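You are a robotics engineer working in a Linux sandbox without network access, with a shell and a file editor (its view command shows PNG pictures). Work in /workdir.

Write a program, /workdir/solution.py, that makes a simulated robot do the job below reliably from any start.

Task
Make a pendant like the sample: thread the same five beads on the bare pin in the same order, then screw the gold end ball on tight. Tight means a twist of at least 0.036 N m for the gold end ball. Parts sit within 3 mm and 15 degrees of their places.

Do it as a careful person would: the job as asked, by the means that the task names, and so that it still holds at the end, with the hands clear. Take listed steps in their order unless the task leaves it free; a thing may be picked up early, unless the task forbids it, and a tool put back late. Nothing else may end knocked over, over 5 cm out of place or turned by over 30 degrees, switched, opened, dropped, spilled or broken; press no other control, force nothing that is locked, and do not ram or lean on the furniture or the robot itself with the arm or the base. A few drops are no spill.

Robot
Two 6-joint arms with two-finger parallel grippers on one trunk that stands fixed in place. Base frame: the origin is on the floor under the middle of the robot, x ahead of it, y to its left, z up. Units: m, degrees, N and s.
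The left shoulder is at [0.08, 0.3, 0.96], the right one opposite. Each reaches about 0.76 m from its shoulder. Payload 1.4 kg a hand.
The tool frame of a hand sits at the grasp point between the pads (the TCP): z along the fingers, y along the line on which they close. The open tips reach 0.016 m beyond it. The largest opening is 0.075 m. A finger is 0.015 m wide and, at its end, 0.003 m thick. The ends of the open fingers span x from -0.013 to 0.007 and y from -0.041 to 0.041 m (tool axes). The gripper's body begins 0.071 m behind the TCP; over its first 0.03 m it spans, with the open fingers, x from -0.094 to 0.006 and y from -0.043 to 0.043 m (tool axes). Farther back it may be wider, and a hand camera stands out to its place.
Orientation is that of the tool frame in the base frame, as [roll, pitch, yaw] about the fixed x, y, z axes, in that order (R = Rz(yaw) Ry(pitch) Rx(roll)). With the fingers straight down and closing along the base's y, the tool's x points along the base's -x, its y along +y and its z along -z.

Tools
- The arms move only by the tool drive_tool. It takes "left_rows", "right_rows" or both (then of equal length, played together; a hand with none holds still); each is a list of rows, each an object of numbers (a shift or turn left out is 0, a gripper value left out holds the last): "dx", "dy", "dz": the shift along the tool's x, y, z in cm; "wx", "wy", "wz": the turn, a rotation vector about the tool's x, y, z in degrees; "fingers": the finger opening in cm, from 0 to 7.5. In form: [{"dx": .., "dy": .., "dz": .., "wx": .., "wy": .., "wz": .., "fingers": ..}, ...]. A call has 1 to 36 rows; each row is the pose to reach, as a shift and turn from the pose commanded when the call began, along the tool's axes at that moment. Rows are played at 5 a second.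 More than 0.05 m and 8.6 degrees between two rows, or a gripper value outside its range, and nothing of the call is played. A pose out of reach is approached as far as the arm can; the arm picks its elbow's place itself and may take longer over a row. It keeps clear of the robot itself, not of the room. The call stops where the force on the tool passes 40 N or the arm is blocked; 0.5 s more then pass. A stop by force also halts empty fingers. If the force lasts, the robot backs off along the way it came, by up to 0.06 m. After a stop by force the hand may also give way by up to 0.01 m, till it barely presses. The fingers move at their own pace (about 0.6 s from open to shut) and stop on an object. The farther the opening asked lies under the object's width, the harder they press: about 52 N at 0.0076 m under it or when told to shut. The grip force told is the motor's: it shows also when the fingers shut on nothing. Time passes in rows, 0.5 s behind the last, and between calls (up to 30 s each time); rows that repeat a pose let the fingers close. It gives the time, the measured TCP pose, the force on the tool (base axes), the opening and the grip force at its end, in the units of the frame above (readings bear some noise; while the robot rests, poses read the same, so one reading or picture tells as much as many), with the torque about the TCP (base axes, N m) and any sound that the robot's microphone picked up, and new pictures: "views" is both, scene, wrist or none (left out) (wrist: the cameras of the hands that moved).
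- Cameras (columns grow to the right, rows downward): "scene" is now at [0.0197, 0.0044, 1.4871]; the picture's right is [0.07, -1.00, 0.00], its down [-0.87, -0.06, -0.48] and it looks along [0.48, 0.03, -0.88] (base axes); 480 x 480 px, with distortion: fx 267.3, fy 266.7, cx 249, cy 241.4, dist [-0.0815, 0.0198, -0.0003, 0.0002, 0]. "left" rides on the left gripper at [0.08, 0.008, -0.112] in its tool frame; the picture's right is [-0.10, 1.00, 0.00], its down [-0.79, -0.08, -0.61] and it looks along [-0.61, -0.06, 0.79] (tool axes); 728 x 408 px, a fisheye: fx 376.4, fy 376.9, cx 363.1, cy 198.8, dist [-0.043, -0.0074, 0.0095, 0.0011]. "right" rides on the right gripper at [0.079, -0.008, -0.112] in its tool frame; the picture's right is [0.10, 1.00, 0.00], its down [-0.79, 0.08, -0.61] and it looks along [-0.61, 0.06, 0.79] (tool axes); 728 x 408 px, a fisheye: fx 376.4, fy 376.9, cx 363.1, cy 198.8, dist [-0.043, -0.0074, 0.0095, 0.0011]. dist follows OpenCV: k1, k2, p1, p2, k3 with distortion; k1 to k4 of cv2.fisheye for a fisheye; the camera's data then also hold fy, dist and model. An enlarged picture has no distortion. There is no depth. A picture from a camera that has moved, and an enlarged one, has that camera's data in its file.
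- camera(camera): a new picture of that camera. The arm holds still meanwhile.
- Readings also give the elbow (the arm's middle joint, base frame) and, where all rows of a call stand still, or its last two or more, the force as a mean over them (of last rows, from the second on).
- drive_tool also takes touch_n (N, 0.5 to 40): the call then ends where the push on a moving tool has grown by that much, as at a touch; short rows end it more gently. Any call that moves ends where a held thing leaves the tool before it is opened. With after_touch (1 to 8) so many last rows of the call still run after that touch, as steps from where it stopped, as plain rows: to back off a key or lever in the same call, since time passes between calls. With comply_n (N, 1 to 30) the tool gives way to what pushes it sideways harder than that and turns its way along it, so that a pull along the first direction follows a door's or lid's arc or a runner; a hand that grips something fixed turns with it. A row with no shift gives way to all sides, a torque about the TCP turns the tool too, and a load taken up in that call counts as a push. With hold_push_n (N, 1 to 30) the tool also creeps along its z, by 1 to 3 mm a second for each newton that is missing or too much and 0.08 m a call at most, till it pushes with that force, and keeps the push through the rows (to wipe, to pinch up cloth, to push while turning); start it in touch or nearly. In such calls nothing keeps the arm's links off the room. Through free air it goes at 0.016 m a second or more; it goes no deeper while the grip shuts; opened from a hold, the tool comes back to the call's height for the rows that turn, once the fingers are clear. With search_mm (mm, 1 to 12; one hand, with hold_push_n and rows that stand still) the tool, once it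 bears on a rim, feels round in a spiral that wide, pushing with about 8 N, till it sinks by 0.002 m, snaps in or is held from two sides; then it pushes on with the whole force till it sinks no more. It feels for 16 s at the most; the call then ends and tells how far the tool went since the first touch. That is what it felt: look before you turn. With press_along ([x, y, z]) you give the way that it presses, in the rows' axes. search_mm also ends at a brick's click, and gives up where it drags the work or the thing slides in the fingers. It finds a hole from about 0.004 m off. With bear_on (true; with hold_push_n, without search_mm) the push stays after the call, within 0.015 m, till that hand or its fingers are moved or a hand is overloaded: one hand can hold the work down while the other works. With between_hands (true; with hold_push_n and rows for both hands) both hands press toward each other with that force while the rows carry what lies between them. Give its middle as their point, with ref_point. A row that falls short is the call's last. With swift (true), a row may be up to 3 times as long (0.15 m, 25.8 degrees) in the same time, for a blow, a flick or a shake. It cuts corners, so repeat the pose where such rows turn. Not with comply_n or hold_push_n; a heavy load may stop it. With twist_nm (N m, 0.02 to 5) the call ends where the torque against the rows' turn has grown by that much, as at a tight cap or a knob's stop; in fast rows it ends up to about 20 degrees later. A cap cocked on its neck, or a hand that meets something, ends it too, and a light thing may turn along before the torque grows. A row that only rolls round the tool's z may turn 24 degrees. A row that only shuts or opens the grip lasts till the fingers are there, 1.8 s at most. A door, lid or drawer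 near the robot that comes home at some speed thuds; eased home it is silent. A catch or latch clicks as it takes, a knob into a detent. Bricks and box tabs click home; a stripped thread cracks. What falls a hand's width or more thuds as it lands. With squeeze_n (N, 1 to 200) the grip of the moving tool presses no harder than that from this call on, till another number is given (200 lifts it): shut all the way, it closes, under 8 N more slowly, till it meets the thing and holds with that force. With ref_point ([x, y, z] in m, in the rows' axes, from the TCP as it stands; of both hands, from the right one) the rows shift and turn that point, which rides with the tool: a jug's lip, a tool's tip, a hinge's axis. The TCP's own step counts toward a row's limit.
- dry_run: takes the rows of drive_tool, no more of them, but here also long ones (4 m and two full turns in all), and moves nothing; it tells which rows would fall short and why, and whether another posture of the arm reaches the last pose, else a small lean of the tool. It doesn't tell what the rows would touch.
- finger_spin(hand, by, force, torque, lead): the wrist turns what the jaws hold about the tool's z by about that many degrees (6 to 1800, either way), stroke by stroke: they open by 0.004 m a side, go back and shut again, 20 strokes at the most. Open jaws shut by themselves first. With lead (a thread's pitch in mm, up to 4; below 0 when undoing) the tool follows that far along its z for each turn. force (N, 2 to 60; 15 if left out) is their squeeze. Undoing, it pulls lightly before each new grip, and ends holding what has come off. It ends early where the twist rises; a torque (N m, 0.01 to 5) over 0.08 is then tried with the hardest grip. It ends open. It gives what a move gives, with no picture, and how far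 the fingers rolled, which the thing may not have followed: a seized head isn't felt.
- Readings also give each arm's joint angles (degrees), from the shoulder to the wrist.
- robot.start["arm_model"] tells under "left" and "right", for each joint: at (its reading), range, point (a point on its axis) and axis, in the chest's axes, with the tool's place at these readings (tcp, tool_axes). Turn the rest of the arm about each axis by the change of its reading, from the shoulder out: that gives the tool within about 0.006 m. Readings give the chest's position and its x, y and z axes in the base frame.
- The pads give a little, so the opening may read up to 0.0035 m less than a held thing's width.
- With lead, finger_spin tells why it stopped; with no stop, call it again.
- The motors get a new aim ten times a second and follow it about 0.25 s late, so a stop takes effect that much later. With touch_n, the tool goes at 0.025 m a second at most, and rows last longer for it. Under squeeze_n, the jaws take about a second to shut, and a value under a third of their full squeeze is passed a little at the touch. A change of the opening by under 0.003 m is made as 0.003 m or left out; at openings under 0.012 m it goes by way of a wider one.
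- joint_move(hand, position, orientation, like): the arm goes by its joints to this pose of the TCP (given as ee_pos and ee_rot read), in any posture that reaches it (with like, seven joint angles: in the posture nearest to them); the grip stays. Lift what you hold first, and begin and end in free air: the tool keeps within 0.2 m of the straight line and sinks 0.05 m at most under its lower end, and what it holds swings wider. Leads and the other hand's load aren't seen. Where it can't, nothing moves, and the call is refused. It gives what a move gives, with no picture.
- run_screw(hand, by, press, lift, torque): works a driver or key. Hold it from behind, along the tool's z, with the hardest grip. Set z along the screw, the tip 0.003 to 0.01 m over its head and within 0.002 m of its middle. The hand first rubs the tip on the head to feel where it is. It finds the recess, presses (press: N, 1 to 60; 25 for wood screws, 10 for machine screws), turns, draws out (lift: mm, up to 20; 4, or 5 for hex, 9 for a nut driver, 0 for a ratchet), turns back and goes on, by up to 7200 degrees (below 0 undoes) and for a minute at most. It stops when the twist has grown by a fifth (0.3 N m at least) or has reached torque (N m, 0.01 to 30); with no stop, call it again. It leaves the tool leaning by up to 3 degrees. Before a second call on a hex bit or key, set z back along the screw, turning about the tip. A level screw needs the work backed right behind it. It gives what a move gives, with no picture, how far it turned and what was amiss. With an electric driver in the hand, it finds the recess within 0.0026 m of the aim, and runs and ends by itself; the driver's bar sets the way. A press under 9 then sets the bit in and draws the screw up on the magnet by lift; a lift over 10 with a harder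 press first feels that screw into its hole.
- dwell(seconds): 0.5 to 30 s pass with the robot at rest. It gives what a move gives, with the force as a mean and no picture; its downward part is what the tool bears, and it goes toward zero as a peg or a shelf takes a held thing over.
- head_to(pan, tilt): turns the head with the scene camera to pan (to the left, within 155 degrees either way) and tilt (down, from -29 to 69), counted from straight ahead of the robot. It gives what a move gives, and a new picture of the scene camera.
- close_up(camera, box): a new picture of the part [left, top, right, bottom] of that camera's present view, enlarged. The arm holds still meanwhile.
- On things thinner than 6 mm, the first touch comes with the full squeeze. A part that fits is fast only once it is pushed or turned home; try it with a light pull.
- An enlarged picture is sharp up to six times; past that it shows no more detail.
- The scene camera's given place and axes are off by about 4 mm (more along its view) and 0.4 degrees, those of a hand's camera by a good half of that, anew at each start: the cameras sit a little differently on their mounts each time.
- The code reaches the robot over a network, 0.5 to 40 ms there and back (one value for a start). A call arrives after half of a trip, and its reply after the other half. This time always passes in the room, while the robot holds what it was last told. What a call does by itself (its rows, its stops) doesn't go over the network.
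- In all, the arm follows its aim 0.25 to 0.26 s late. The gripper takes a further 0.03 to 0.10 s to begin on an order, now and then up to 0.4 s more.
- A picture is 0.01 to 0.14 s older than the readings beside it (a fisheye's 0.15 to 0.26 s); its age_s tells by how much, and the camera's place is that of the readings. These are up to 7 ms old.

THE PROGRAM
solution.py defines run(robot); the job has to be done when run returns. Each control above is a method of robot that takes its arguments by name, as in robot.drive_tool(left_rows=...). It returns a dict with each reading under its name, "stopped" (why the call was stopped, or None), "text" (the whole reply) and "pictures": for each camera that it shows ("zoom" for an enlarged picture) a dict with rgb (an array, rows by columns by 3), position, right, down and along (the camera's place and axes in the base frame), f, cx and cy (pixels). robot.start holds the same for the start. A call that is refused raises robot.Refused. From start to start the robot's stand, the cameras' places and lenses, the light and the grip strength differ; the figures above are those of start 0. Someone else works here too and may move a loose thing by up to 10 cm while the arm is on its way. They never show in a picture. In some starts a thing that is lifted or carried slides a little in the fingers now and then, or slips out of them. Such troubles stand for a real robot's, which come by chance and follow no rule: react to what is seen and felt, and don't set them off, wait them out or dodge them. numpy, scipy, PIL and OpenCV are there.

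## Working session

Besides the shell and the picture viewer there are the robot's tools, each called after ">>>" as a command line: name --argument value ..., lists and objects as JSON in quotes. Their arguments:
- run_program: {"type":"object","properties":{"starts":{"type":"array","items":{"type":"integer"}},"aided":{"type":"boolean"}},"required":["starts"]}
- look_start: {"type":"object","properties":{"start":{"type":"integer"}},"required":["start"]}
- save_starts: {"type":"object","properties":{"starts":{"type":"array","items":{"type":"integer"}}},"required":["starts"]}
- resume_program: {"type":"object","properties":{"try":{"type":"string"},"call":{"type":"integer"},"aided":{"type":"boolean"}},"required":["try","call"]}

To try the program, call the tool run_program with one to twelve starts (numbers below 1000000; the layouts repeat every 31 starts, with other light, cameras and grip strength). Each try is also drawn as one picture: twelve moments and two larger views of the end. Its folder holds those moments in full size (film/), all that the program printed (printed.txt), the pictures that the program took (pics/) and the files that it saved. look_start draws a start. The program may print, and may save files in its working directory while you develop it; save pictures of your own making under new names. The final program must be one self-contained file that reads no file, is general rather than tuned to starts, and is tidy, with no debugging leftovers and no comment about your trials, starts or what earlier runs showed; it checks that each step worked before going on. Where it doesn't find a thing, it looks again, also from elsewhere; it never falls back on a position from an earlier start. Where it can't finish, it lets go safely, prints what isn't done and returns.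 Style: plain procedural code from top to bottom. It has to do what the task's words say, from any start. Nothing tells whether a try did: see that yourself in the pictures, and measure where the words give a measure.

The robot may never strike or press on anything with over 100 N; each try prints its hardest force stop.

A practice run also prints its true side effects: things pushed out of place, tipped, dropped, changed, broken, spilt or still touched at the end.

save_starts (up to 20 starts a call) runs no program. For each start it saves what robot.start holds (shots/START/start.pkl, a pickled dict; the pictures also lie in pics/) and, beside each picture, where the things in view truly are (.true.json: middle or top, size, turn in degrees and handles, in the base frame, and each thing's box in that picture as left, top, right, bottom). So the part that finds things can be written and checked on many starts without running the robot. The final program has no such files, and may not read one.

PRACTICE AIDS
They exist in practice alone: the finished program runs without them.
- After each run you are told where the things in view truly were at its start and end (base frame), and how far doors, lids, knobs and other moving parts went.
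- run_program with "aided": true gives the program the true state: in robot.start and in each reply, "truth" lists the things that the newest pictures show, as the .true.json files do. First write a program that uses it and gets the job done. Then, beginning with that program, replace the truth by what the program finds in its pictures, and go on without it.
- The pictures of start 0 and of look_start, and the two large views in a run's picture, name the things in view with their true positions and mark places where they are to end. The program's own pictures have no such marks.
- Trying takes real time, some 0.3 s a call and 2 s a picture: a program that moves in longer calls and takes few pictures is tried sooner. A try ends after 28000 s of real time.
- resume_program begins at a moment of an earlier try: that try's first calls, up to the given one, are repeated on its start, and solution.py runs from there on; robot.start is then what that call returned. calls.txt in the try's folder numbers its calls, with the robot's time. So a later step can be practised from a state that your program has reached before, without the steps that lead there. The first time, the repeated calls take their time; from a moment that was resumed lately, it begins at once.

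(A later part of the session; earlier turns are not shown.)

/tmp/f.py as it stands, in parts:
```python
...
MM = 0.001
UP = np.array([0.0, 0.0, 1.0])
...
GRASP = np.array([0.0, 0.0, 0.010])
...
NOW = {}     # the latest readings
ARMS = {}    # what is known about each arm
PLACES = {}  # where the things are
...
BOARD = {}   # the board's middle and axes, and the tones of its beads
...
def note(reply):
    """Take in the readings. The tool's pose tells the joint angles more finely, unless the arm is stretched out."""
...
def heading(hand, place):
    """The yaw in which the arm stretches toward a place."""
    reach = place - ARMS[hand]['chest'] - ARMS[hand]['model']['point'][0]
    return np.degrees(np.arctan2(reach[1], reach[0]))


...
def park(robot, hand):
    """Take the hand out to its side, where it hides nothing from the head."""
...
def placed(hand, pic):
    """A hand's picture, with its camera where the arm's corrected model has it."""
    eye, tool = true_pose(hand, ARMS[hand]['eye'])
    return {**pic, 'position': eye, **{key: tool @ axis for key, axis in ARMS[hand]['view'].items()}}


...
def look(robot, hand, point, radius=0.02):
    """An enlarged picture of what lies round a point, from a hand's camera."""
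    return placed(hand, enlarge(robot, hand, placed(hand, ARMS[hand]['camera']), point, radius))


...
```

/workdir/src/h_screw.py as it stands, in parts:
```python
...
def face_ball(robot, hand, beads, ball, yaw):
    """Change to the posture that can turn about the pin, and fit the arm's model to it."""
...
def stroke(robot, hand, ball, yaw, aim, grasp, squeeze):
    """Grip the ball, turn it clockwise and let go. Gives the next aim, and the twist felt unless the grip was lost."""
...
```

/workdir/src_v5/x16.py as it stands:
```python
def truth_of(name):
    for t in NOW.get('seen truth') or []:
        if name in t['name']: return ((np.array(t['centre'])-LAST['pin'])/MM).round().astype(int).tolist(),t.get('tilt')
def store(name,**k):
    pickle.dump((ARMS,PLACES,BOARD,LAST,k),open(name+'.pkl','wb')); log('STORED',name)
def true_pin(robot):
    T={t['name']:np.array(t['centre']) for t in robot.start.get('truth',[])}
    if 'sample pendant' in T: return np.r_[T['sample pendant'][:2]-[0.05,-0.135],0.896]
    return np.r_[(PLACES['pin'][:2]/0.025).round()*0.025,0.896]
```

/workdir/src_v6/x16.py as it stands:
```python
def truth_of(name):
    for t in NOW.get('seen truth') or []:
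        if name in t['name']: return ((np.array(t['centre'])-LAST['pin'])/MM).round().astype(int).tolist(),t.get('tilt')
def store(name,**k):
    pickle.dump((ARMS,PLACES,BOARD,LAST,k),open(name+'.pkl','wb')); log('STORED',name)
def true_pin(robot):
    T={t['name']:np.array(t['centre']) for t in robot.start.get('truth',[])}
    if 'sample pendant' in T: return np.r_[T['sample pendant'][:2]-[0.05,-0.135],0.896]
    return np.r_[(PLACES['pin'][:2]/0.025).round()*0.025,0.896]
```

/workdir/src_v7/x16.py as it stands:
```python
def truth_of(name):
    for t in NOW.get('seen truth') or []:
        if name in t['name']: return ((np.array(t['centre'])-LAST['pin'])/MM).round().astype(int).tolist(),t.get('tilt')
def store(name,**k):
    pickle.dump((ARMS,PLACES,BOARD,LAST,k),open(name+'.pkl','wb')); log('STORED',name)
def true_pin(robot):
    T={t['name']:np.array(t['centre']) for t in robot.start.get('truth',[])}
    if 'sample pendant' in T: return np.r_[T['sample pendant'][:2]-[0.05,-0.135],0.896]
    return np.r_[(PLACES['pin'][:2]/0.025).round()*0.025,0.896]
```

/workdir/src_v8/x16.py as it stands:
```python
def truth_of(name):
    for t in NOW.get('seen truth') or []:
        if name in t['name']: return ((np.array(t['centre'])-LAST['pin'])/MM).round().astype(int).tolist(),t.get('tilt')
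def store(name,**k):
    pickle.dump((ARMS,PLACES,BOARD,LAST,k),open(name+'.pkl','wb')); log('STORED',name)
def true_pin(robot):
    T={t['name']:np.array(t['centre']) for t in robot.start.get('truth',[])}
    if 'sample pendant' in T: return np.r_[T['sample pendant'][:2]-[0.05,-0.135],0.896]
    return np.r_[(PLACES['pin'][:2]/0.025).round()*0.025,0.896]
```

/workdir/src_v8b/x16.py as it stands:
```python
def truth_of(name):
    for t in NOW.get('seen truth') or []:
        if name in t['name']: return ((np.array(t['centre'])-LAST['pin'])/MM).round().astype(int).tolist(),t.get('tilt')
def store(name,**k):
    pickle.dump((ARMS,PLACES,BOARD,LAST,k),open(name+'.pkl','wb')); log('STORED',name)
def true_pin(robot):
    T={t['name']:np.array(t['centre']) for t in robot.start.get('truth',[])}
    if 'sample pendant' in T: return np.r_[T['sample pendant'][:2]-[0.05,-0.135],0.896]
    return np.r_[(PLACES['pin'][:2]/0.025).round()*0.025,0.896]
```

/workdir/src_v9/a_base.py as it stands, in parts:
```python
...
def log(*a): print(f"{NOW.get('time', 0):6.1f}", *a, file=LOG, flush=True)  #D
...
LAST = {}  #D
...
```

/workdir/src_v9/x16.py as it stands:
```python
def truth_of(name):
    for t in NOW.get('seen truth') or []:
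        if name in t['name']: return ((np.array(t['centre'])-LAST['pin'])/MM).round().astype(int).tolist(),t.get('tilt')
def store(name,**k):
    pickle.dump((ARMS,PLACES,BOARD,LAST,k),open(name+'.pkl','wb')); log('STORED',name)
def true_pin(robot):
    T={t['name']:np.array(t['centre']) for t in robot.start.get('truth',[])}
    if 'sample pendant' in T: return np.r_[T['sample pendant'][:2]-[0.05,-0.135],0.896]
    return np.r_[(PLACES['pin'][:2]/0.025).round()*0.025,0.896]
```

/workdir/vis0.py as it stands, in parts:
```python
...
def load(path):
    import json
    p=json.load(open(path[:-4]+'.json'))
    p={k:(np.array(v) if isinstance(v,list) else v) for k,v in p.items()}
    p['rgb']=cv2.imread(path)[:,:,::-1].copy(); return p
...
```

```bash
cd /workdir; grep -h -E "after|before 0" runs/023_start7/dbg.txt | cut -c1-150; grep -h -E "  at " runs/023_start7/dbg.txt | sed -n '21,52p' | cut -c9-175 | sed "s/('bare.*)\]//"; grep -h -E "gold" runs/022_start7/dbg.txt | head -4 | cut -c1-170; python3 - <<'E'
import pickle,json,glob
s=pickle.load(open('/workdir/shots/341009/start.pkl','rb'))
for f in sorted(glob.glob('/workdir/shots/341009/pics/*.true.json')):
    for t in json.load(open(f))['things']:
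        if any(k in t['name'] for k in('gold','bare','sample')): print(t)
    break
E
```

```text
 261.9 before 0 6 [('gold', [1.0, 0.0, 1.0], 63.0, 1), ('bare', [0.0, 0.0, -39.0], -90.0, 1)] [0.74 0.6  0.5 ] [-1.9, -0.6, 0.6] [-0.05, -0.01, 0.0]
 271.4 after 0 [('gold', [0.0, 0.0, 0.0], -17.0, 0), ('bare', [0.0, 0.0, -39.0], -92.0, 0)]
 289.1 after 1 [('gold', [0.0, 0.0, 0.0], -94.0, 0), ('bare', [0.0, 0.0, -39.0], -92.0, 0)]
 306.6 after 2 [('gold', [0.0, 0.0, 0.0], -170.0, 0), ('bare', [0.0, 0.0, -39.0], -92.0, 0)]
 324.2 after 3 [('gold', [0.0, 0.0, 0.0], 110.0, 0), ('bare', [0.0, 0.0, -39.0], -92.0, 0)]
 341.7 after 4 [('gold', [0.0, 0.0, 0.0], 32.0, 0), ('bare', [0.0, 0.0, -39.0], -91.0, 0)]
 359.3 after 5 [('gold', [0.0, 0.0, 0.0], -44.0, 0), ('bare', [0.0, 0.0, -39.0], -91.0, 0)]
 376.9 after 6 [('gold', [0.0, 0.0, 0.0], -72.0, 0), ('bare', [0.0, 0.0, -39.0], -91.0, 0)]
 395.6 after 7 [('gold', [0.0, 0.0, 0.0], -80.0, 0), ('bare', [0.0, 0.0, -39.0], -90.0, 0)]
 414.2 after 8 [('gold', [0.0, 0.0, 0.0], -82.0, 0), ('bare', [0.0, 0.0, -39.0], -92.0, 0)]
 431.5 after 9 [('gold', [0.0, 0.0, 0.0], -82.0, 0), ('bare', [0.0, 0.0, -39.0], -92.0, 0)]
 449.1 after 10 [('gold', [0.0, 0.0, 0.0], -82.0, 0), ('bare', [0.0, 0.0, -39.0], -92.0, 0)]
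 466.0 after 11 [('gold', [0.0, 0.0, 0.0], -82.0, 0), ('bare', [0.0, 0.0, -39.0], -92.0, 0)]
 482.7 after 12 [('gold', [0.0, 0.0, 0.0], -81.0, 0), ('bare', [0.0, 0.0, -39.0], -91.0, 0)]
 at 20 [('gold', [3.0, 1.0, 0.0], 14.0, 2),  [ 0.17  2.07 -2.68] [2.5, 1.9, 2.1] [0.02, 0.01, 0.04] 6.1 []
 at 0 [('gold', [3.0, 1.0, 0.0], -5.0, 2),  [ 0.38  1.96 -2.88] [2.4, 1.3, 2.0] [0.01, 0.01, 0.05] 6.5 []
 at -20 [('gold', [0.0, -2.0, 0.0], -25.0, 1),  [-2.13  0.02 -2.14] [-3.2, -2.4, -0.7] [0.02, -0.01, 0.06] 6.1 []
 at -40 [('gold', [0.0, -2.0, 0.0], -45.0, 2),  [-1.86 -0.15 -1.24] [-2.9, -3.0, -1.1] [0.05, -0.03, 0.05] 5.7 []
 at 20 [('gold', [3.0, 1.0, 0.0], -61.0, 2),  [ 0.67  2.71 -1.9 ] [0.4, 0.7, 1.4] [0.04, -0.02, 0.06] 6.3 []
 at 0 [('gold', [2.0, 1.0, 0.0], -69.0, 2),  [ 1.3   2.61 -2.11] [2.0, 1.2, 1.7] [0.01, 0.02, 0.04] 7.6 []
 at -20 [('gold', [0.0, 0.0, 0.0], -73.0, 0),  [-1.41  1.89 -1.69] [-3.3, -3.1, 0.5] [0.07, -0.01, 0.05] 7.8 []
 at -40 [('gold', [0.0, 0.0, 0.0], -73.0, 0),  [-1.76  1.81 -0.91] [-2.2, -3.1, -0.7] [0.04, 0.04, 0.08] 6.8 []
 at 20 [('gold', [1.0, 0.0, 1.0], -82.0, 0),  [-0.86  2.04 -5.62] [2.5, 2.5, 1.0] [0.04, 0.02, 0.02] 11.1 []
 at 0 [('gold', [0.0, 0.0, 0.0], -82.0, 0),  [ 0.45  2.52 -5.7 ] [3.8, 1.8, 0.6] [0.02, -0.01, 0.05] 9.6 []
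 at -20 [('gold', [-1.0, -1.0, 0.0], -83.0, 1),  [-0.83  0.65 -5.29] [-1.1, -0.4, -0.3] [0.01, 0.05, 0.08] 10.7 []
 at -40 [('gold', [-2.0, -2.0, 1.0], -81.0, 2),  [-0.86 -0.03 -3.93] [-2.7, -3.2, 0.2] [0.03, 0.0, 0.07] 9.1 []
 at 20 [('gold', [2.0, 1.0, 0.0], -81.0, 2),  [ 0.99  3.63 -1.2 ] [3.8, 1.0, 2.6] [-0.01, 0.01, 0.1] 11.6 []
 at 0 [('gold', [1.0, 0.0, 0.0], -81.0, 1),  [ 2.03  3.22 -1.7 ] [3.7, 1.5, 1.5] [0.0, 0.04, 0.07] 10.2 []
 at -20 [('gold', [0.0, -1.0, 0.0], -83.0, 1),  [-0.18  1.17 -0.95] [-0.4, -1.4, -0.2] [-0.02, 0.0, 0.07] 11.9 []
 at -40 [('gold', [0.0, -1.0, 0.0], -82.0, 1),  [-0.62  0.4  -0.38] [-1.7, -1.9, -0.1] [0.04, 0.03, 0.05] 10.3 []
 at 20 [('gold', [1.0, 1.0, 0.0], -83.0, 1),  [-0.46  3.22 -3.26] [4.0, 1.6, 1.3] [-0.01, 0.01, 0.09] 12.2 []
 at 0 [('gold', [0.0, 1.0, 0.0], -82.0, 0),  [ 0.54  2.95 -3.73] [1.3, 0.4, 0.9] [0.02, -0.02, 0.04] 10.8 []
 at -20 [('gold', [0.0, -1.0, 0.0], -83.0, 1),  [-1.34  0.87 -2.88] [-0.4, -2.0, 0.0] [-0.01, -0.02, 0.1] 12.1 []
 at -40 [('gold', [0.0, -1.0, 0.0], -82.0, 1),  [-2.06  0.7  -1.85] [-2.6, -2.5, -0.4] [0.04, 0.0, 0.03] 10.8 []
 at 20 [('gold', [1.0, 1.0, 0.0], -83.0, 1),  [-0.74  2.9  -1.57] [1.1, 1.4, 1.1] [0.03, -0.04, 0.11] 17.9 []
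 at 0 [('gold', [0.0, 0.0, 0.0], -83.0, 0),  [ 1.21  3.24 -1.32] [2.4, 1.0, 2.2] [0.04, -0.01, 0.03] 17.1 []
 at -20 [('gold', [0.0, 0.0, 0.0], -83.0, 0),  [ 0.73  1.86 -0.89] [0.2, -0.8, 1.1] [0.0, 0.01, 0.14] 17.8 []
 at -40 [('gold', [0.0, -1.0, 0.0], -83.0, 1),  [-0.51  1.23  0.12] [-2.5, -3.2, 0.4] [0.03, -0.02, 0.06] 17.2 []
 at 20 [('gold', [1.0, 1.0, 0.0], -83.0, 1),  [-0.02  3.45 -0.12] [2.3, 0.9, 3.7] [-0.04, -0.01, 0.18] 30.1 []
 at 0 [('gold', [0.0, 1.0, 0.0], -83.0, 0),  [1.63 3.89 0.06] [-0.5, -1.0, 0.8] [0.04, -0.07, 0.17] 28.4 []
 at -20 [('gold', [0.0, 0.0, 0.0], -84.0, 0),  [0.33 2.16 0.31] [-2.1, -2.5, 0.3] [0.05, -0.01, 0.22] 29.2 []
 at -40 [('gold', [0.0, 0.0, 0.0], -83.0, 0),  [-0.69  1.56  1.62] [-2.9, -2.8, 0.2] [0.03, -0.03, 0.14] 28.6 []
 at 20 [('gold', [0.0, 1.0, 0.0], -85.0, 0),  [-1.15  2.63  0.54] [2.9, 0.5, 3.2] [-0.08, 0.06, 0.43] 54.0 []
 at 0 [('gold', [0.0, 0.0, 0.0], -84.0, 0),  [1.01 2.96 0.43] [0.2, -0.2, 1.0] [-0.01, -0.03, 0.31] 54.5 []
 at -20 [('gold', [0.0, 0.0, -1.0], -86.0, 0),  [1.43 2.85 0.99] [-1.8, -3.5, 0.4] [0.0, -0.03, 0.44] 53.7 []
 at -40 [('gold', [0.0, 0.0, -1.0], -85.0, 0),  [-0.01  1.94  1.89] [-1.7, -3.7, 0.3] [0.05, 0.01, 0.32] 54.1 []
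  86.0 before 0 [('gold', [0.0, 0.0, 2.0], -81.0, 0), ('bare', [0.0, 0.0, -39.0], -90.0, 0)] [-1.04 -0.97 -4.58] [-3.3, -2.0, 0.4] [0.0, -0.04, -0.02]
  88.3   at 0 [('gold', [3.0, 0.0, 2.0], -119.0, 2), ('bare', [1.0, 0.0, -39.0], -90.0, 2)] [-0.44  0.68 -4.8 ] [2.1, 1.6, 0.4] [-0.03, -0.02, 0.01]
  90.5   at -40 [('gold', [-1.0, -3.0, 5.0], -159.0, 3), ('bare', [0.0, -1.0, -36.0], -91.0, 2)] [-3.08 -1.18 -0.81] [-3.7, -2.9, -0.6] [0.03, 0.01, 0.06]
  91.9 after 0 [('gold', [0.0, 0.0, 2.0], -158.0, 0), ('bare', [0.0, 0.0, -39.0], -90.0, 0)]
{'name': 'gold end ball', 'centre': [0.375, -0.155, 0.826], 'size': [0.014, 0.014, 0.014], 'yaw': -90.0, 'tilt': 0, 'foot_top_z': [0.819, 0.832]}
{'name': 'sample pendant', 'centre': [0.475, -0.135, 0.861], 'size': [0.017, 0.016, 0.084], 'yaw': -90.0, 'tilt': 0, 'foot_top_z': [0.819, 0.903], 'box': [-44, 237, -10, 292]}
```

```bash
cd /workdir; grep -n STORED runs/055_start714256/dbg.txt; t=$(grep STORED runs/055_start714256/dbg.txt | awk '{print $1}'); grep " $t s" runs/055_start714256/calls.txt
cat > src/x23.py <<'E'
def yaw_of(name):
    for t in NOW.get('seen truth') or []:
        if name in t['name']: return int(t.get('yaw'))
def sounds(): return [l for l in NOW['text'].split('\n') if 'sound' in l or 'hear' in l]
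_play=play; WATCH=[]
def play(robot,hand,path,opening=None,**o):
    r=_play(robot,hand,path,opening,**o)
    if sounds(): log('SOUND',sounds())
    if WATCH and NOW[hand+'_opening']<0.015:
        mz=NOW[hand+'_moment'][2]; ff=NOW[hand+'_finger_force']; keep_=dict(NOW); look(robot,hand,PLACES['pin']); WATCH.append(f"{yaw_of('gold')}/{mz:.2f}"); NOW.update(keep_)
    return r
def run(robot):
    s='951734' if robot.start['right_ee_pos'][1]<-0.1 else '714256'
    A,P,B,L,k=pickle.load(open(f'/workdir/runs/055_start{s}/placed.pkl','rb'))
    ARMS.update(A); PLACES.update(P); BOARD.update(B); LAST.update(L); hand=k['hand']
    note(robot.dwell(seconds=0.5))
    beads=['green','silver','white','pink','black']
    ball = PLACES['pin'] + 1 * MM * UP
    yaw = heading(hand, ball)
    face_ball(robot, hand, beads, ball, yaw)
    aim, grasp = ball, GRASP
    log('YAW',yaw_of('gold'),yaw_of('black'),yaw_of('bare'))
    for n,sq in enumerate([10]*16+[6]*4+[10]*3+[15]*3+[25]*4+[45]*2):
        if n==16: store('late',hand=hand,aim=aim)
        WATCH[:]=['']*(n>=16)
        aim, twist = stroke(robot, hand, ball, yaw, aim, grasp, sq)
        pic=look(robot,hand,ball)
        log('YAW',n,sq,yaw_of('gold'),'beads',yaw_of('black'),yaw_of('pink'),yaw_of('bare'),*WATCH)
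    park(robot,hand)
E
./mk.sh x16.py x23.py
```

```text
187: 426.1 STORED placed
265 426.1 s drive_tool
266 426.1 s close_up
```

>>> resume_program --try "055_start951734" --call 257 --aided true

```text
start 951734: the program ran to its end; ended at 965 s after 464 calls; force stops 0; side effects: none; picture: runs/057_start951734/film.png
truly, at the start (base frame, m): green glass bead middle [0.455, -0.04, 0.824], turned -90.0 degrees; fluted silver bead middle [0.375, -0.26, 0.823], turned -90.0 degrees; white pearl bead middle [0.38, 0.005, 0.825], turned -90.0 degrees; pink glass bead middle [0.455, 0.005, 0.824], turned -90.0 degrees; black glass bead middle [0.38, -0.085, 0.823], turned -90.0 degrees; gold end ball middle [0.375, -0.305, 0.826], turned -90.0 degrees; sample pendant middle [0.475, -0.285, 0.861], turned -90.0 degrees; red glass bead middle [0.375, -0.215, 0.823], turned -90.0 degrees; bare pendant pin middle [0.425, -0.15, 0.857], turned -90.0 degrees; bead board middle [0.425, -0.15, 0.816], turned -90.0 degrees; terminal zero key middle [0.601, -0.3, 0.827], slid to -0.0 (shut 0.0, open 0.002); terminal enter key middle [0.601, -0.324, 0.827], slid to -0.0 (shut 0.0, open 0.002); terminal clear key middle [0.601, -0.276, 0.827], slid to -0.0 (shut 0.0, open 0.002); terminal eight key middle [0.622, -0.3, 0.827], slid to -0.0 (shut 0.0, open 0.002); terminal nine key middle [0.622, -0.324, 0.827], slid to -0.0 (shut 0.0, open 0.002); terminal seven key middle [0.622, -0.276, 0.827], slid to -0.0 (shut 0.0, open 0.002)
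truly, at the end (base frame, m): green glass bead middle [0.426, -0.15, 0.841], turned -100.0 degrees; fluted silver bead middle [0.426, -0.15, 0.851], turned -97.0 degrees; white pearl bead middle [0.426, -0.15, 0.862], turned -133.0 degrees; pink glass bead middle [0.426, -0.15, 0.874], turned -139.0 degrees; black glass bead middle [0.426, -0.15, 0.884], turned 172.0 degrees; gold end ball middle [0.426, -0.15, 0.895], turned 8.0 degrees; sample pendant middle [0.475, -0.285, 0.861], turned -90.0 degrees; red glass bead middle [0.375, -0.215, 0.823], turned -90.0 degrees; bead board middle [0.426, -0.15, 0.816], turned -90.0 degrees; terminal enter key middle [0.601, -0.324, 0.827], slid to -0.0 (shut 0.0, open 0.002); terminal zero key middle [0.601, -0.3, 0.827], slid to -0.0 (shut 0.0, open 0.002); terminal clear key middle [0.601, -0.276, 0.827], slid to -0.0 (shut 0.0, open 0.002); terminal nine key middle [0.622, -0.324, 0.827], slid to -0.0 (shut 0.0, open 0.002); terminal eight key middle [0.622, -0.3, 0.827], slid to -0.0 (shut 0.0, open 0.002); terminal seven key middle [0.622, -0.276, 0.827], slid to -0.0 (shut 0.0, open 0.002); terminal six key middle [0.643, -0.324, 0.827], slid to -0.0 (shut 0.0, open 0.002)
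truly, parts that move: terminal zero key slides from 0 (shut) to 2 (open) mm: -0 at the start, -0 to -0 on the way, -0 at the end; terminal enter key slides from 0 (shut) to 2 (open) mm: -0 at the start, -0 to -0 on the way, -0 at the end; terminal clear key slides from 0 (shut) to 2 (open) mm: -0 at the start, -0 to -0 on the way, -0 at the end; terminal eight key slides from 0 (shut) to 2 (open) mm: -0 at the start, -0 to -0 on the way, -0 at the end; terminal nine key slides from 0 (shut) to 2 (open) mm: -0 at the start, -0 to -0 on the way, -0 at the end; terminal seven key slides from 0 (shut) to 2 (open) mm: -0 at the start, -0 to -0 on the way, -0 at the end; terminal six key slides from 0 (shut) to 2 (open) mm: -0 at the start, -0 to -0 on the way, -0 at the end
```

>>> resume_program --try "055_start714256" --call 266 --aided true

```text
start 714256: the program ran to its end; ended at 1033 s after 455 calls; force stops 0; side effects: none; picture: runs/058_start714256/film.png
truly, at the start (base frame, m): green glass bead middle [0.555, 0.11, 0.824], turned -90.0 degrees; fluted silver bead middle [0.475, -0.11, 0.823], turned -90.0 degrees; white pearl bead middle [0.48, 0.155, 0.825], turned -90.0 degrees; pink glass bead middle [0.555, 0.155, 0.824], turned -90.0 degrees; black glass bead middle [0.48, 0.065, 0.823], turned -90.0 degrees; gold end ball middle [0.475, -0.155, 0.826], turned -90.0 degrees; blue glass bead middle [0.48, 0.11, 0.824], turned -90.0 degrees; sample pendant middle [0.575, -0.135, 0.861], turned -90.0 degrees; red glass bead middle [0.475, -0.065, 0.823], turned -90.0 degrees; packing drawer middle [0.603, 0.25, 0.699], slid to 0.0 (shut 0.0, open 0.28); bare pendant pin middle [0.525, 0.0, 0.857], turned -90.0 degrees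; bead board middle [0.525, 0.0, 0.816], turned -90.0 degrees; terminal enter key middle [0.701, -0.174, 0.827], slid to -0.0 (shut 0.0, open 0.002); terminal zero key middle [0.701, -0.15, 0.827], slid to -0.0 (shut 0.0, open 0.002); terminal nine key middle [0.722, -0.174, 0.827], slid to -0.0 (shut 0.0, open 0.002); terminal clear key middle [0.701, -0.126, 0.827], slid to -0.0 (shut 0.0, open 0.002)
truly, at the end (base frame, m): green glass bead middle [0.525, 0.0, 0.841], turned -118.0 degrees; fluted silver bead middle [0.525, -0.001, 0.851], turned -108.0 degrees; white pearl bead middle [0.526, 0.0, 0.862], turned -132.0 degrees; pink glass bead middle [0.526, 0.0, 0.874], turned -133.0 degrees; black glass bead middle [0.526, 0.0, 0.884], turned -145.0 degrees; gold end ball middle [0.525, 0.0, 0.895], turned 40.0 degrees; blue glass bead middle [0.48, 0.11, 0.824], turned -90.0 degrees; sample pendant middle [0.575, -0.135, 0.861], turned -90.0 degrees; red glass bead middle [0.475, -0.065, 0.823], turned -90.0 degrees; packing drawer middle [0.603, 0.25, 0.699], slid to 0.0 (shut 0.0, open 0.28)
truly, parts that move: packing drawer slides from 0 (shut) to 280 (open) mm: 0 at the start, 0 to 0 on the way, 0 at the end; terminal enter key slides from 0 (shut) to 2 (open) mm: -0 at the start, -0 to -0 on the way, -0 at the end; terminal zero key slides from 0 (shut) to 2 (open) mm: -0 at the start, -0 to -0 on the way, -0 at the end; terminal nine key slides from 0 (shut) to 2 (open) mm: -0 at the start, -0 to -0 on the way, -0 at the end; terminal clear key slides from 0 (shut) to 2 (open) mm: -0 at the start, -0 to -0 on the way, -0 at the end; terminal eight key slides from 0 (shut) to 2 (open) mm: -0 at the start, -0 to -0 on the way, -0 at the end; terminal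 seven key slides from 0 (shut) to 2 (open) mm: -0 at the start, -0 to -0 on the way, -0 at the end; pink ring box lid turns from 0 (shut) to 100 (open) degrees: -0 at the start, -0 to -0 on the way, -0 at the end
```

```bash
cd /workdir; for d in runs/057_start951734 runs/058_start714256; do grep -E "YAW|SOUND" $d/dbg.txt | awk 'NR<3||NR>15' | cut -c8-150; echo; done
```

```text
YAW -70 -99 -90
YAW 0 10 -148 beads -99 -101 -90
YAW 14 10 -167 beads -99 -101 None
YAW 15 10 113 beads -100 -101 None
YAW 16 6 42 beads -149 -102 None  113/-0.01 95/0.02 82/-0.02 62/0.01 42/0.07
YAW 17 6 -39 beads -149 -102 None  42/0.00 21/0.00 1/0.01 -19/0.02 -39/0.01
YAW 18 6 -71 beads -153 -105 None  -39/0.03 -55/0.01 -60/0.06 -67/0.06 -71/0.07
YAW 19 6 -113 beads -155 -107 None  -70/0.00 -69/0.05 -86/0.04 -104/0.06 -113/0.05
YAW 20 10 -129 beads -157 -109 None  -112/0.02 -111/0.07 -111/0.07 -114/0.01 -130/0.03
YAW 21 10 156 beads -161 -112 None  -129/0.04 -147/0.03 -165/0.04 176/0.05 156/0.05
YAW 22 10 106 beads -168 -120 None  156/0.00 156/0.01 138/0.03 126/0.03 106/0.04
YAW 23 15 58 beads 177 -134 None  106/-0.01 103/0.04 97/0.04 77/0.04 57/0.09
YAW 24 15 20 beads 175 -136 None  58/0.02 59/0.04 45/0.05 26/0.05 20/0.06
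YAW 25 15 8 beads 173 -138 None  20/0.00 20/0.03 10/0.03 8/0.08 8/0.06
YAW 26 25 8 beads 173 -138 None  9/-0.03 8/0.12 7/0.16 7/0.18 7/0.16
YAW 27 25 8 beads 172 -139 None  8/-0.01 8/0.11 7/0.17 7/0.14 7/0.16
YAW 28 25 8 beads 172 -139 None  8/0.01 7/0.09 7/0.17 7/0.14 7/0.12
YAW 29 25 8 beads 172 -139 None  9/-0.05 8/0.08 7/0.15 7/0.08 7/0.14
YAW 30 45 8 beads 172 -139 None  9/0.00 6/0.21 6/0.26 7/0.22 6/0.26
YAW 31 45 8 beads 172 -139 None  9/-0.01 7/0.19 6/0.23 6/0.25 6/0.20

YAW -81 -89 -90
YAW 0 10 -159 beads -90 -107 -91
YAW 14 10 178 beads -116 -107 -90
YAW 15 10 101 beads -116 -107 -90
YAW 16 6 21 beads -116 -107 -90  101/-0.03 81/0.04 61/0.05 41/0.04 21/0.03
YAW 17 6 -59 beads -118 -108 -90  21/0.00 1/0.02 -19/0.00 -39/0.07 -59/0.05
YAW 18 6 -86 beads -121 -111 -91  -58/-0.01 -61/0.07 -72/0.08 -82/0.07 -87/0.04
YAW 19 6 -97 beads -122 -112 -92  -85/-0.01 -92/0.12 -95/0.06 -97/0.04 -98/0.06
YAW 20 10 -143 beads -126 -115 -92  -96/0.01 -111/0.04 -124/0.06 -142/0.05 -144/0.06
YAW 21 10 163 beads -130 -119 -92  -143/-0.01 -158/0.06 -175/0.03 170/0.03 163/0.03
YAW 22 10 149 beads -131 -121 -92  163/0.00 165/0.04 157/0.06 150/0.08 149/0.07
YAW 23 15 148 beads -131 -121 -92  150/-0.04 150/0.08 150/0.08 148/0.07 148/0.06
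YAW 24 15 99 beads -136 -125 -92  149/0.02 138/0.05 121/0.04 102/0.09 99/0.04
YAW 25 15 64 beads -140 -129 -91  99/0.00 99/0.12 101/0.04 82/0.03 63/0.05
YAW 26 25 64 beads -140 -129 -92  64/0.00 64/0.07 63/0.18 63/0.10 62/0.10
YAW 27 25 64 beads -140 -129 -92  65/0.03 64/0.07 62/0.17 63/0.11 63/0.13
YAW 28 25 63 beads -140 -129 -92  65/-0.03 63/0.10 62/0.15 63/0.09 62/0.16
YAW 29 25 64 beads -140 -129 -92  65/-0.01 64/0.10 63/0.11 63/0.06 62/0.11
YAW 30 45 44 beads -143 -132 -92  64/0.00 61/0.23 51/0.05 43/0.27 42/0.25
YAW 31 45 40 beads -145 -133 -92  45/0.03 41/0.29 40/0.23 40/0.25 39/0.31
```

```bash
cd /workdir; ls; cat mk.sh; cat src/h_screw.py
```

```text
__pycache__
an26.py
an28.py
an29.py
cal1.py
cal2.py
cal3.py
calres.pkl
col.pkl
col1.py
d6.py
e1.py
e2.py
e3.py
e4.py
e5.py
e6.py
ed.py
final.py
final_v8.py
final_v9.py
kin.py
kin2.py
lib0.py
marg.py
mk.sh
mont.py
obs.pkl
off.py
picmap.py
pics
plot.py
runs
shots
sizes.py
solution.py
src
src_old
src_v2
src_v3
src_v4
src_v5
src_v6
src_v7
src_v8
src_v8b
src_v9
start0
summ.py
t27.py
t_absent.py
t_clear.py
t_clear2.py
t_corner.py
t_corner2.py
t_corner3.py
t_edge.py
t_edge2.py
t_fin.py
t_grip.py
t_lead.py
t_lead2.py
t_lead3.py
t_mouth.py
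t_onpin.py
t_park.py
t_pend.py
t_reach.py
t_roll.py
t_room.py
t_side.py
t_stack.py
t_stack2.py
t_strokes.py
t_survey.py
t_swing.py
t_tips.py
t_tips2.py
t_tips3.py
t_tone.py
tab.py
tips1.py
vis0.py
vis1.py
#!/bin/bash
cd /workdir/src && cat [a-i]_*.py "$@" > ../solution.py && cd .. && python3 -m py_compile solution.py


# ---------------------------------------------------------------- screwing

def sight_pendant(robot, hand, beads, ball):
    """Roughly where the ball shows from the side. A bead has much the same outline, so the whole stack is sought."""
    parts = list(zip(beads, PLACES['pin'] + np.outer(levels_of(beads), UP))) + [('gold', ball)]
    middle = (parts[0][1] + ball) / 2
    pic = look(robot, hand, middle, 0.052)
    outline = pendant_outline(pic, middle, parts)
    seen, score = match(pic, middle, [outline], 20 * MM, 0.3 * MM, spread(0.08, 11), tag='pendant')
    log('   pendant', round(score, 2), np.array(view_axes(pic, middle)) @ (seen - middle) / MM)  #D
    if score < 0.22:
        raise Trouble('the pendant is not where it was')
    return seen + ball - middle


def sight_ball(robot, hand, ball, search):
    """Look at the ball on the pin from the side. Gives the picture and the point of the ray to it."""
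    pic = look(robot, hand, ball)
    seen, score = match(pic, ball, bead_outlines('gold', pic, ball), search, 0.2 * MM, spread(0.04, 5))
    seen, score = match(pic, seen, bead_outlines('gold', pic, seen), 0.6 * MM, 0.08 * MM, spread(0.03, 7), tag='ball')
    log('   ball', round(score, 2), np.array(view_axes(pic, ball)) @ (seen - ball) / MM, truth_of('gold'), truth_of('bare'))  #D
    if score < 0.25:
        raise Trouble('the gold ball is not on the pin')
    return pic, pic['position'] + unit(seen - pic['position']) * np.linalg.norm(ball - pic['position'])


def face_ball(robot, hand, beads, ball, yaw):
    """Change to the posture that can turn about the pin, and fit the arm's model to it."""
    zero, sightings = ARMS[hand]['zero'], []
    swing(robot, hand, joints_for(hand, ball + 0.06 * UP, attitude(yaw), SIDE_JOINTS, GRASP) - zero, 0.04)
    for turn, height in ((0, 0.02), (STROKE, 0.012), (-STROKE, 0.012), (0, 0.012)):
        travel(robot, hand, [(ball + height * UP, attitude(yaw + turn))])
        settle(robot, hand, ARMS[hand]['aim'])
        seen = sight_pendant(robot, hand, beads, ball)
        sightings.append(record(hand, ball, *sight_ball(robot, hand, seen, 4 * MM)))
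        fit_zeros(hand, sightings, zero, 1)


def stroke(robot, hand, ball, yaw, aim, grasp, squeeze):
    """Grip the ball, turn it clockwise and let go. Gives the next aim, and the twist felt unless the grip was lost."""
    tool = attitude(yaw + STROKE)
    travel(robot, hand, [(aim, tool)], 0.026)
    for k in range(12):
        settle(robot, hand, path_through(hand, [(aim, tool)])[0])
        miss = sight_ball(robot, hand, ball, 6 * MM)[1] - true_pose(hand, grasp)[0]
        log('   miss', miss / MM, round(miss @ tool[:, 1] / MM, 1))  #D
        aim = aim + 0.5 * miss
        if np.linalg.norm(miss[:2]) < (1.5 + 0.1 * k) * MM and abs(miss[2]) < (2 + 0.1 * k) * MM:
            break
    set_fingers(robot, hand, 0, squeeze_n=squeeze)
    twists = []
    for turn in np.linspace(STROKE, -STROKE, 5)[1:]:
        if NOW[hand + '_opening'] < EMPTY or NOW['stopped']:
            break
        poses = line(aimed_pose(hand), (aim - 5 * MM * UP, attitude(yaw + turn)), 2 * MM)
        if not play(robot, hand, path_through(hand, poses + poses[-1:])):
            twists.append(NOW[hand + '_moment'][2])
    log('twist', squeeze, twists, NOW[hand + '_wrist_force'], (true_pose(hand, grasp)[0] - ball) / MM)  #D
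    set_fingers(robot, hand, 0.026)
    return aim, np.mean(twists) if len(twists) == 4 else None


def screw(robot, hand, beads, twists):
    """Turn the ball stroke by stroke, till the fingers slip on it at several times the twist asked for."""
    ball = PLACES['pin'] + 1 * MM * UP
    yaw = heading(hand, ball)
    face_ball(robot, hand, beads, ball, yaw)
    aim, grasp = ball, GRASP
    for _ in range(30):
        aim, twist = stroke(robot, hand, ball, yaw, aim, grasp, 10 if len(twists) < 4 else 25)
        log('STROKE', len(twists), twist and round(twist, 3))  #D
        if twist is None:
            grasp = np.maximum(grasp - [0, 0, 0.8 * MM], 0.75 * GRASP)
            continue
        twists.append(twist)
        if len(twists) > 6 and min(twists[-2:]) > np.median(twists[:-2][:16]) + 0.05:
            return
    raise Trouble('the gold ball did not come tight')
```

```bash
cd /workdir; cat src/x22.py; echo ------; cat src/x23.py; echo -----; cat src/x16.py; echo ----; cat src/i_main.py
```

```text
def yaw_of(name):
    for t in NOW.get('seen truth') or []:
        if name in t['name']: return t.get('yaw'),t.get('tilt'),round(t['centre'][2]*1000)
def run(robot):
    A,P,B,L,k=pickle.load(open('/workdir/runs/055_start951734/placed.pkl','rb'))
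    ARMS.update(A); PLACES.update(P); BOARD.update(B); LAST.update(L); hand=k['hand']
    note(robot.dwell(seconds=0.5))
    beads=['green','silver','white','pink','black']
    ball = PLACES['pin'] + 1 * MM * UP
    yaw = heading(hand, ball)
    face_ball(robot, hand, beads, ball, yaw)
    aim, grasp = ball, GRASP
    log('YAW',yaw_of('gold'),yaw_of('black'),yaw_of('bare'))
    for n in range(30):
        aim, twist = stroke(robot, hand, ball, yaw, aim, grasp, 10 if n < 4 else 25)
        pic=look(robot,hand,ball)
        log('YAW',n,twist and round(twist,3),yaw_of('gold'),yaw_of('black'),yaw_of('pink'),yaw_of('bare'))
    park(robot,hand)
------
def yaw_of(name):
    for t in NOW.get('seen truth') or []:
        if name in t['name']: return int(t.get('yaw'))
def sounds(): return [l for l in NOW['text'].split('\n') if 'sound' in l or 'hear' in l]
_play=play; WATCH=[]
def play(robot,hand,path,opening=None,**o):
    r=_play(robot,hand,path,opening,**o)
    if sounds(): log('SOUND',sounds())
    if WATCH and NOW[hand+'_opening']<0.015:
        mz=NOW[hand+'_moment'][2]; ff=NOW[hand+'_finger_force']; keep_=dict(NOW); look(robot,hand,PLACES['pin']); WATCH.append(f"{yaw_of('gold')}/{mz:.2f}"); NOW.update(keep_)
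    return r
def run(robot):
    s='951734' if robot.start['right_ee_pos'][1]<-0.1 else '714256'
    A,P,B,L,k=pickle.load(open(f'/workdir/runs/055_start{s}/placed.pkl','rb'))
    ARMS.update(A); PLACES.update(P); BOARD.update(B); LAST.update(L); hand=k['hand']
    note(robot.dwell(seconds=0.5))
    beads=['green','silver','white','pink','black']
    ball = PLACES['pin'] + 1 * MM * UP
    yaw = heading(hand, ball)
    face_ball(robot, hand, beads, ball, yaw)
    aim, grasp = ball, GRASP
    log('YAW',yaw_of('gold'),yaw_of('black'),yaw_of('bare'))
    for n,sq in enumerate([10]*16+[6]*4+[10]*3+[15]*3+[25]*4+[45]*2):
        if n==16: store('late',hand=hand,aim=aim)
        WATCH[:]=['']*(n>=16)
        aim, twist = stroke(robot, hand, ball, yaw, aim, grasp, sq)
        pic=look(robot,hand,ball)
        log('YAW',n,sq,yaw_of('gold'),'beads',yaw_of('black'),yaw_of('pink'),yaw_of('bare'),*WATCH)
    park(robot,hand)
-----
def truth_of(name):
    for t in NOW.get('seen truth') or []:
        if name in t['name']: return ((np.array(t['centre'])-LAST['pin'])/MM).round().astype(int).tolist(),t.get('tilt')
def store(name,**k):
    pickle.dump((ARMS,PLACES,BOARD,LAST,k),open(name+'.pkl','wb')); log('STORED',name)
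def true_pin(robot):
    T={t['name']:np.array(t['centre']) for t in robot.start.get('truth',[])}
    if 'sample pendant' in T: return np.r_[T['sample pendant'][:2]-[0.05,-0.135],0.896]
    return np.r_[(PLACES['pin'][:2]/0.025).round()*0.025,0.896]
----


# ---------------------------------------------------------------- the job

def prepare(robot):
    wake(robot)
    for hand in OTHER:
        place, tool = true_pose(hand)
        travel(robot, hand, [(place + 0.09 * UP, tool)], 0.034)
        calibrated = calibrate_mount(robot, hand)
        park(robot, hand)
        if not (calibrated or calibrate_mount(robot, hand)):
            raise Trouble(f'the {hand} camera does not show its fingertips')


def read_sample(robot):
    for first in range(len(HEAD_VIEWS)):
        STANDS.clear()
        BOARD['tones'] = {}
        survey(robot, SHAPES, SHAPES, first)
        order = read_stack(robot, PLACES['sample'])
        if order:
            return order
    raise Trouble('the beads of the sample could not be told')


def hand_for(name):
    """The hand that has room by a part, is fitted to the board, and has to stretch least for the part and the pin."""
    def ease(hand):
        elbows = [overhead(hand, above(PLACES.get(thing, PLACES['pin'])))[2] for thing in ('pin', name)]
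        room = roomiest(hand, name)[0] if name in PLACES and on_felt(name) else 0
        return room >= 0, bool(ARMS[hand]['sightings']), min(elbows) + 0.2 * max(elbows) + 20 * room / MM
    return max(OTHER, key=ease)


def bring(robot, hand):
    """Bring a hand over the board, with the other out of its way."""
    park(robot, OTHER[hand])
    arm = ARMS[hand]
    if arm['parked']:
        arm['parked'] = False
        if arm['sightings']:
            swing(robot, hand, overhead(hand, over_pin(hand, 0.05)))
        else:
            register(robot, hand)


def register_hands(robot, parts):
    """Fit each hand that is needed to the board, while all the parts are still there to be seen."""
    hands = dict.fromkeys(map(hand_for, parts))
    for _ in range(3):
        try:
            for hand in reversed(hands):
                bring(robot, hand)
            return
        except Trouble as trouble:
            print(f'{trouble}; looking again')
            survey(robot, SHAPES, parts)
    raise Trouble('the hands did not find the board')


def add_part(robot, name, threaded):
    """Put a part on the pin over those that are threaded; the ball is screwed tight too.

    After a mishap the board is looked over anew, and the work goes on from where the part is then.
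    """
    level = BALL_SEAT if name == 'gold' else levels_of(threaded + [name])[-1]
    twists = []
    for attempt in range(6):
        try:
            if attempt or name not in PLACES:
                loose = [part for part in SHAPES if part not in threaded + [HELD.get('name')]]
                survey(robot, loose, [] if HELD else [name], attempt // 2)
            hand = HELD['hand'] if HELD else hand_for(name)
            log('HAND', name, hand)  #D
            bring(robot, hand)
            if HELD or not (attempt and on_pin(robot, hand, name, level)):
                if not HELD:
                    pick(robot, hand, name)
                thread(robot, hand)
                twists.clear()
                if not on_pin(robot, hand, name, level):
                    raise Trouble(f'the {name} part did not stay on the pin')
            if name == 'gold':
                store('placed', hand=hand)  #D
                screw(robot, hand, threaded, twists)
            return
        except (Trouble, robot.Refused) as trouble:
            print(f'{trouble}; looking again')
            log('TROUBLE', trouble)  #D
            if HELD and NOW[HELD['hand'] + '_opening'] < EMPTY:
                HELD.clear()
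    raise Trouble(f'the {name} part could not be put in its place')


def check_pendant(robot, order):
    for first in range(len(HEAD_VIEWS)):
        survey(robot, first=first)
        if read_stack(robot, PLACES['pin']) == order:
            return
    raise Trouble('the pendant does not look like the sample')


def let_go(robot):
    """Set a held part down, and take the hands away."""
    for hand in OTHER:
        try:
            if HELD.get('hand') == hand:
                bring(robot, hand)
                put_down(robot, hand)
            set_fingers(robot, hand, 0.03)
            park(robot, hand)
        except (Trouble, robot.Refused) as trouble:
            print(f'the {hand} hand could not be taken away: {trouble}')


def run(robot):
    parts, threaded = ['the five beads', 'gold'], []
    try:
        prepare(robot)
        order = read_sample(robot)
        parts = order + ['gold']
        LAST['pin'] = true_pin(robot); log('map error', (PLACES['pin'] - LAST['pin']) / MM)  #D
        register_hands(robot, parts)
        for name in parts:
            add_part(robot, name, threaded)
            threaded.append(name)
        check_pendant(robot, order)
        print('Done:', ', '.join(order), 'and the gold ball, screwed tight.')
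    except (Trouble, robot.Refused) as trouble:
        let_go(robot)
        print(f'Not done: {trouble}.')
        if threaded != parts:
            print('Still to be put in place:', ', '.join(parts[len(threaded):]), 'end ball.')
```

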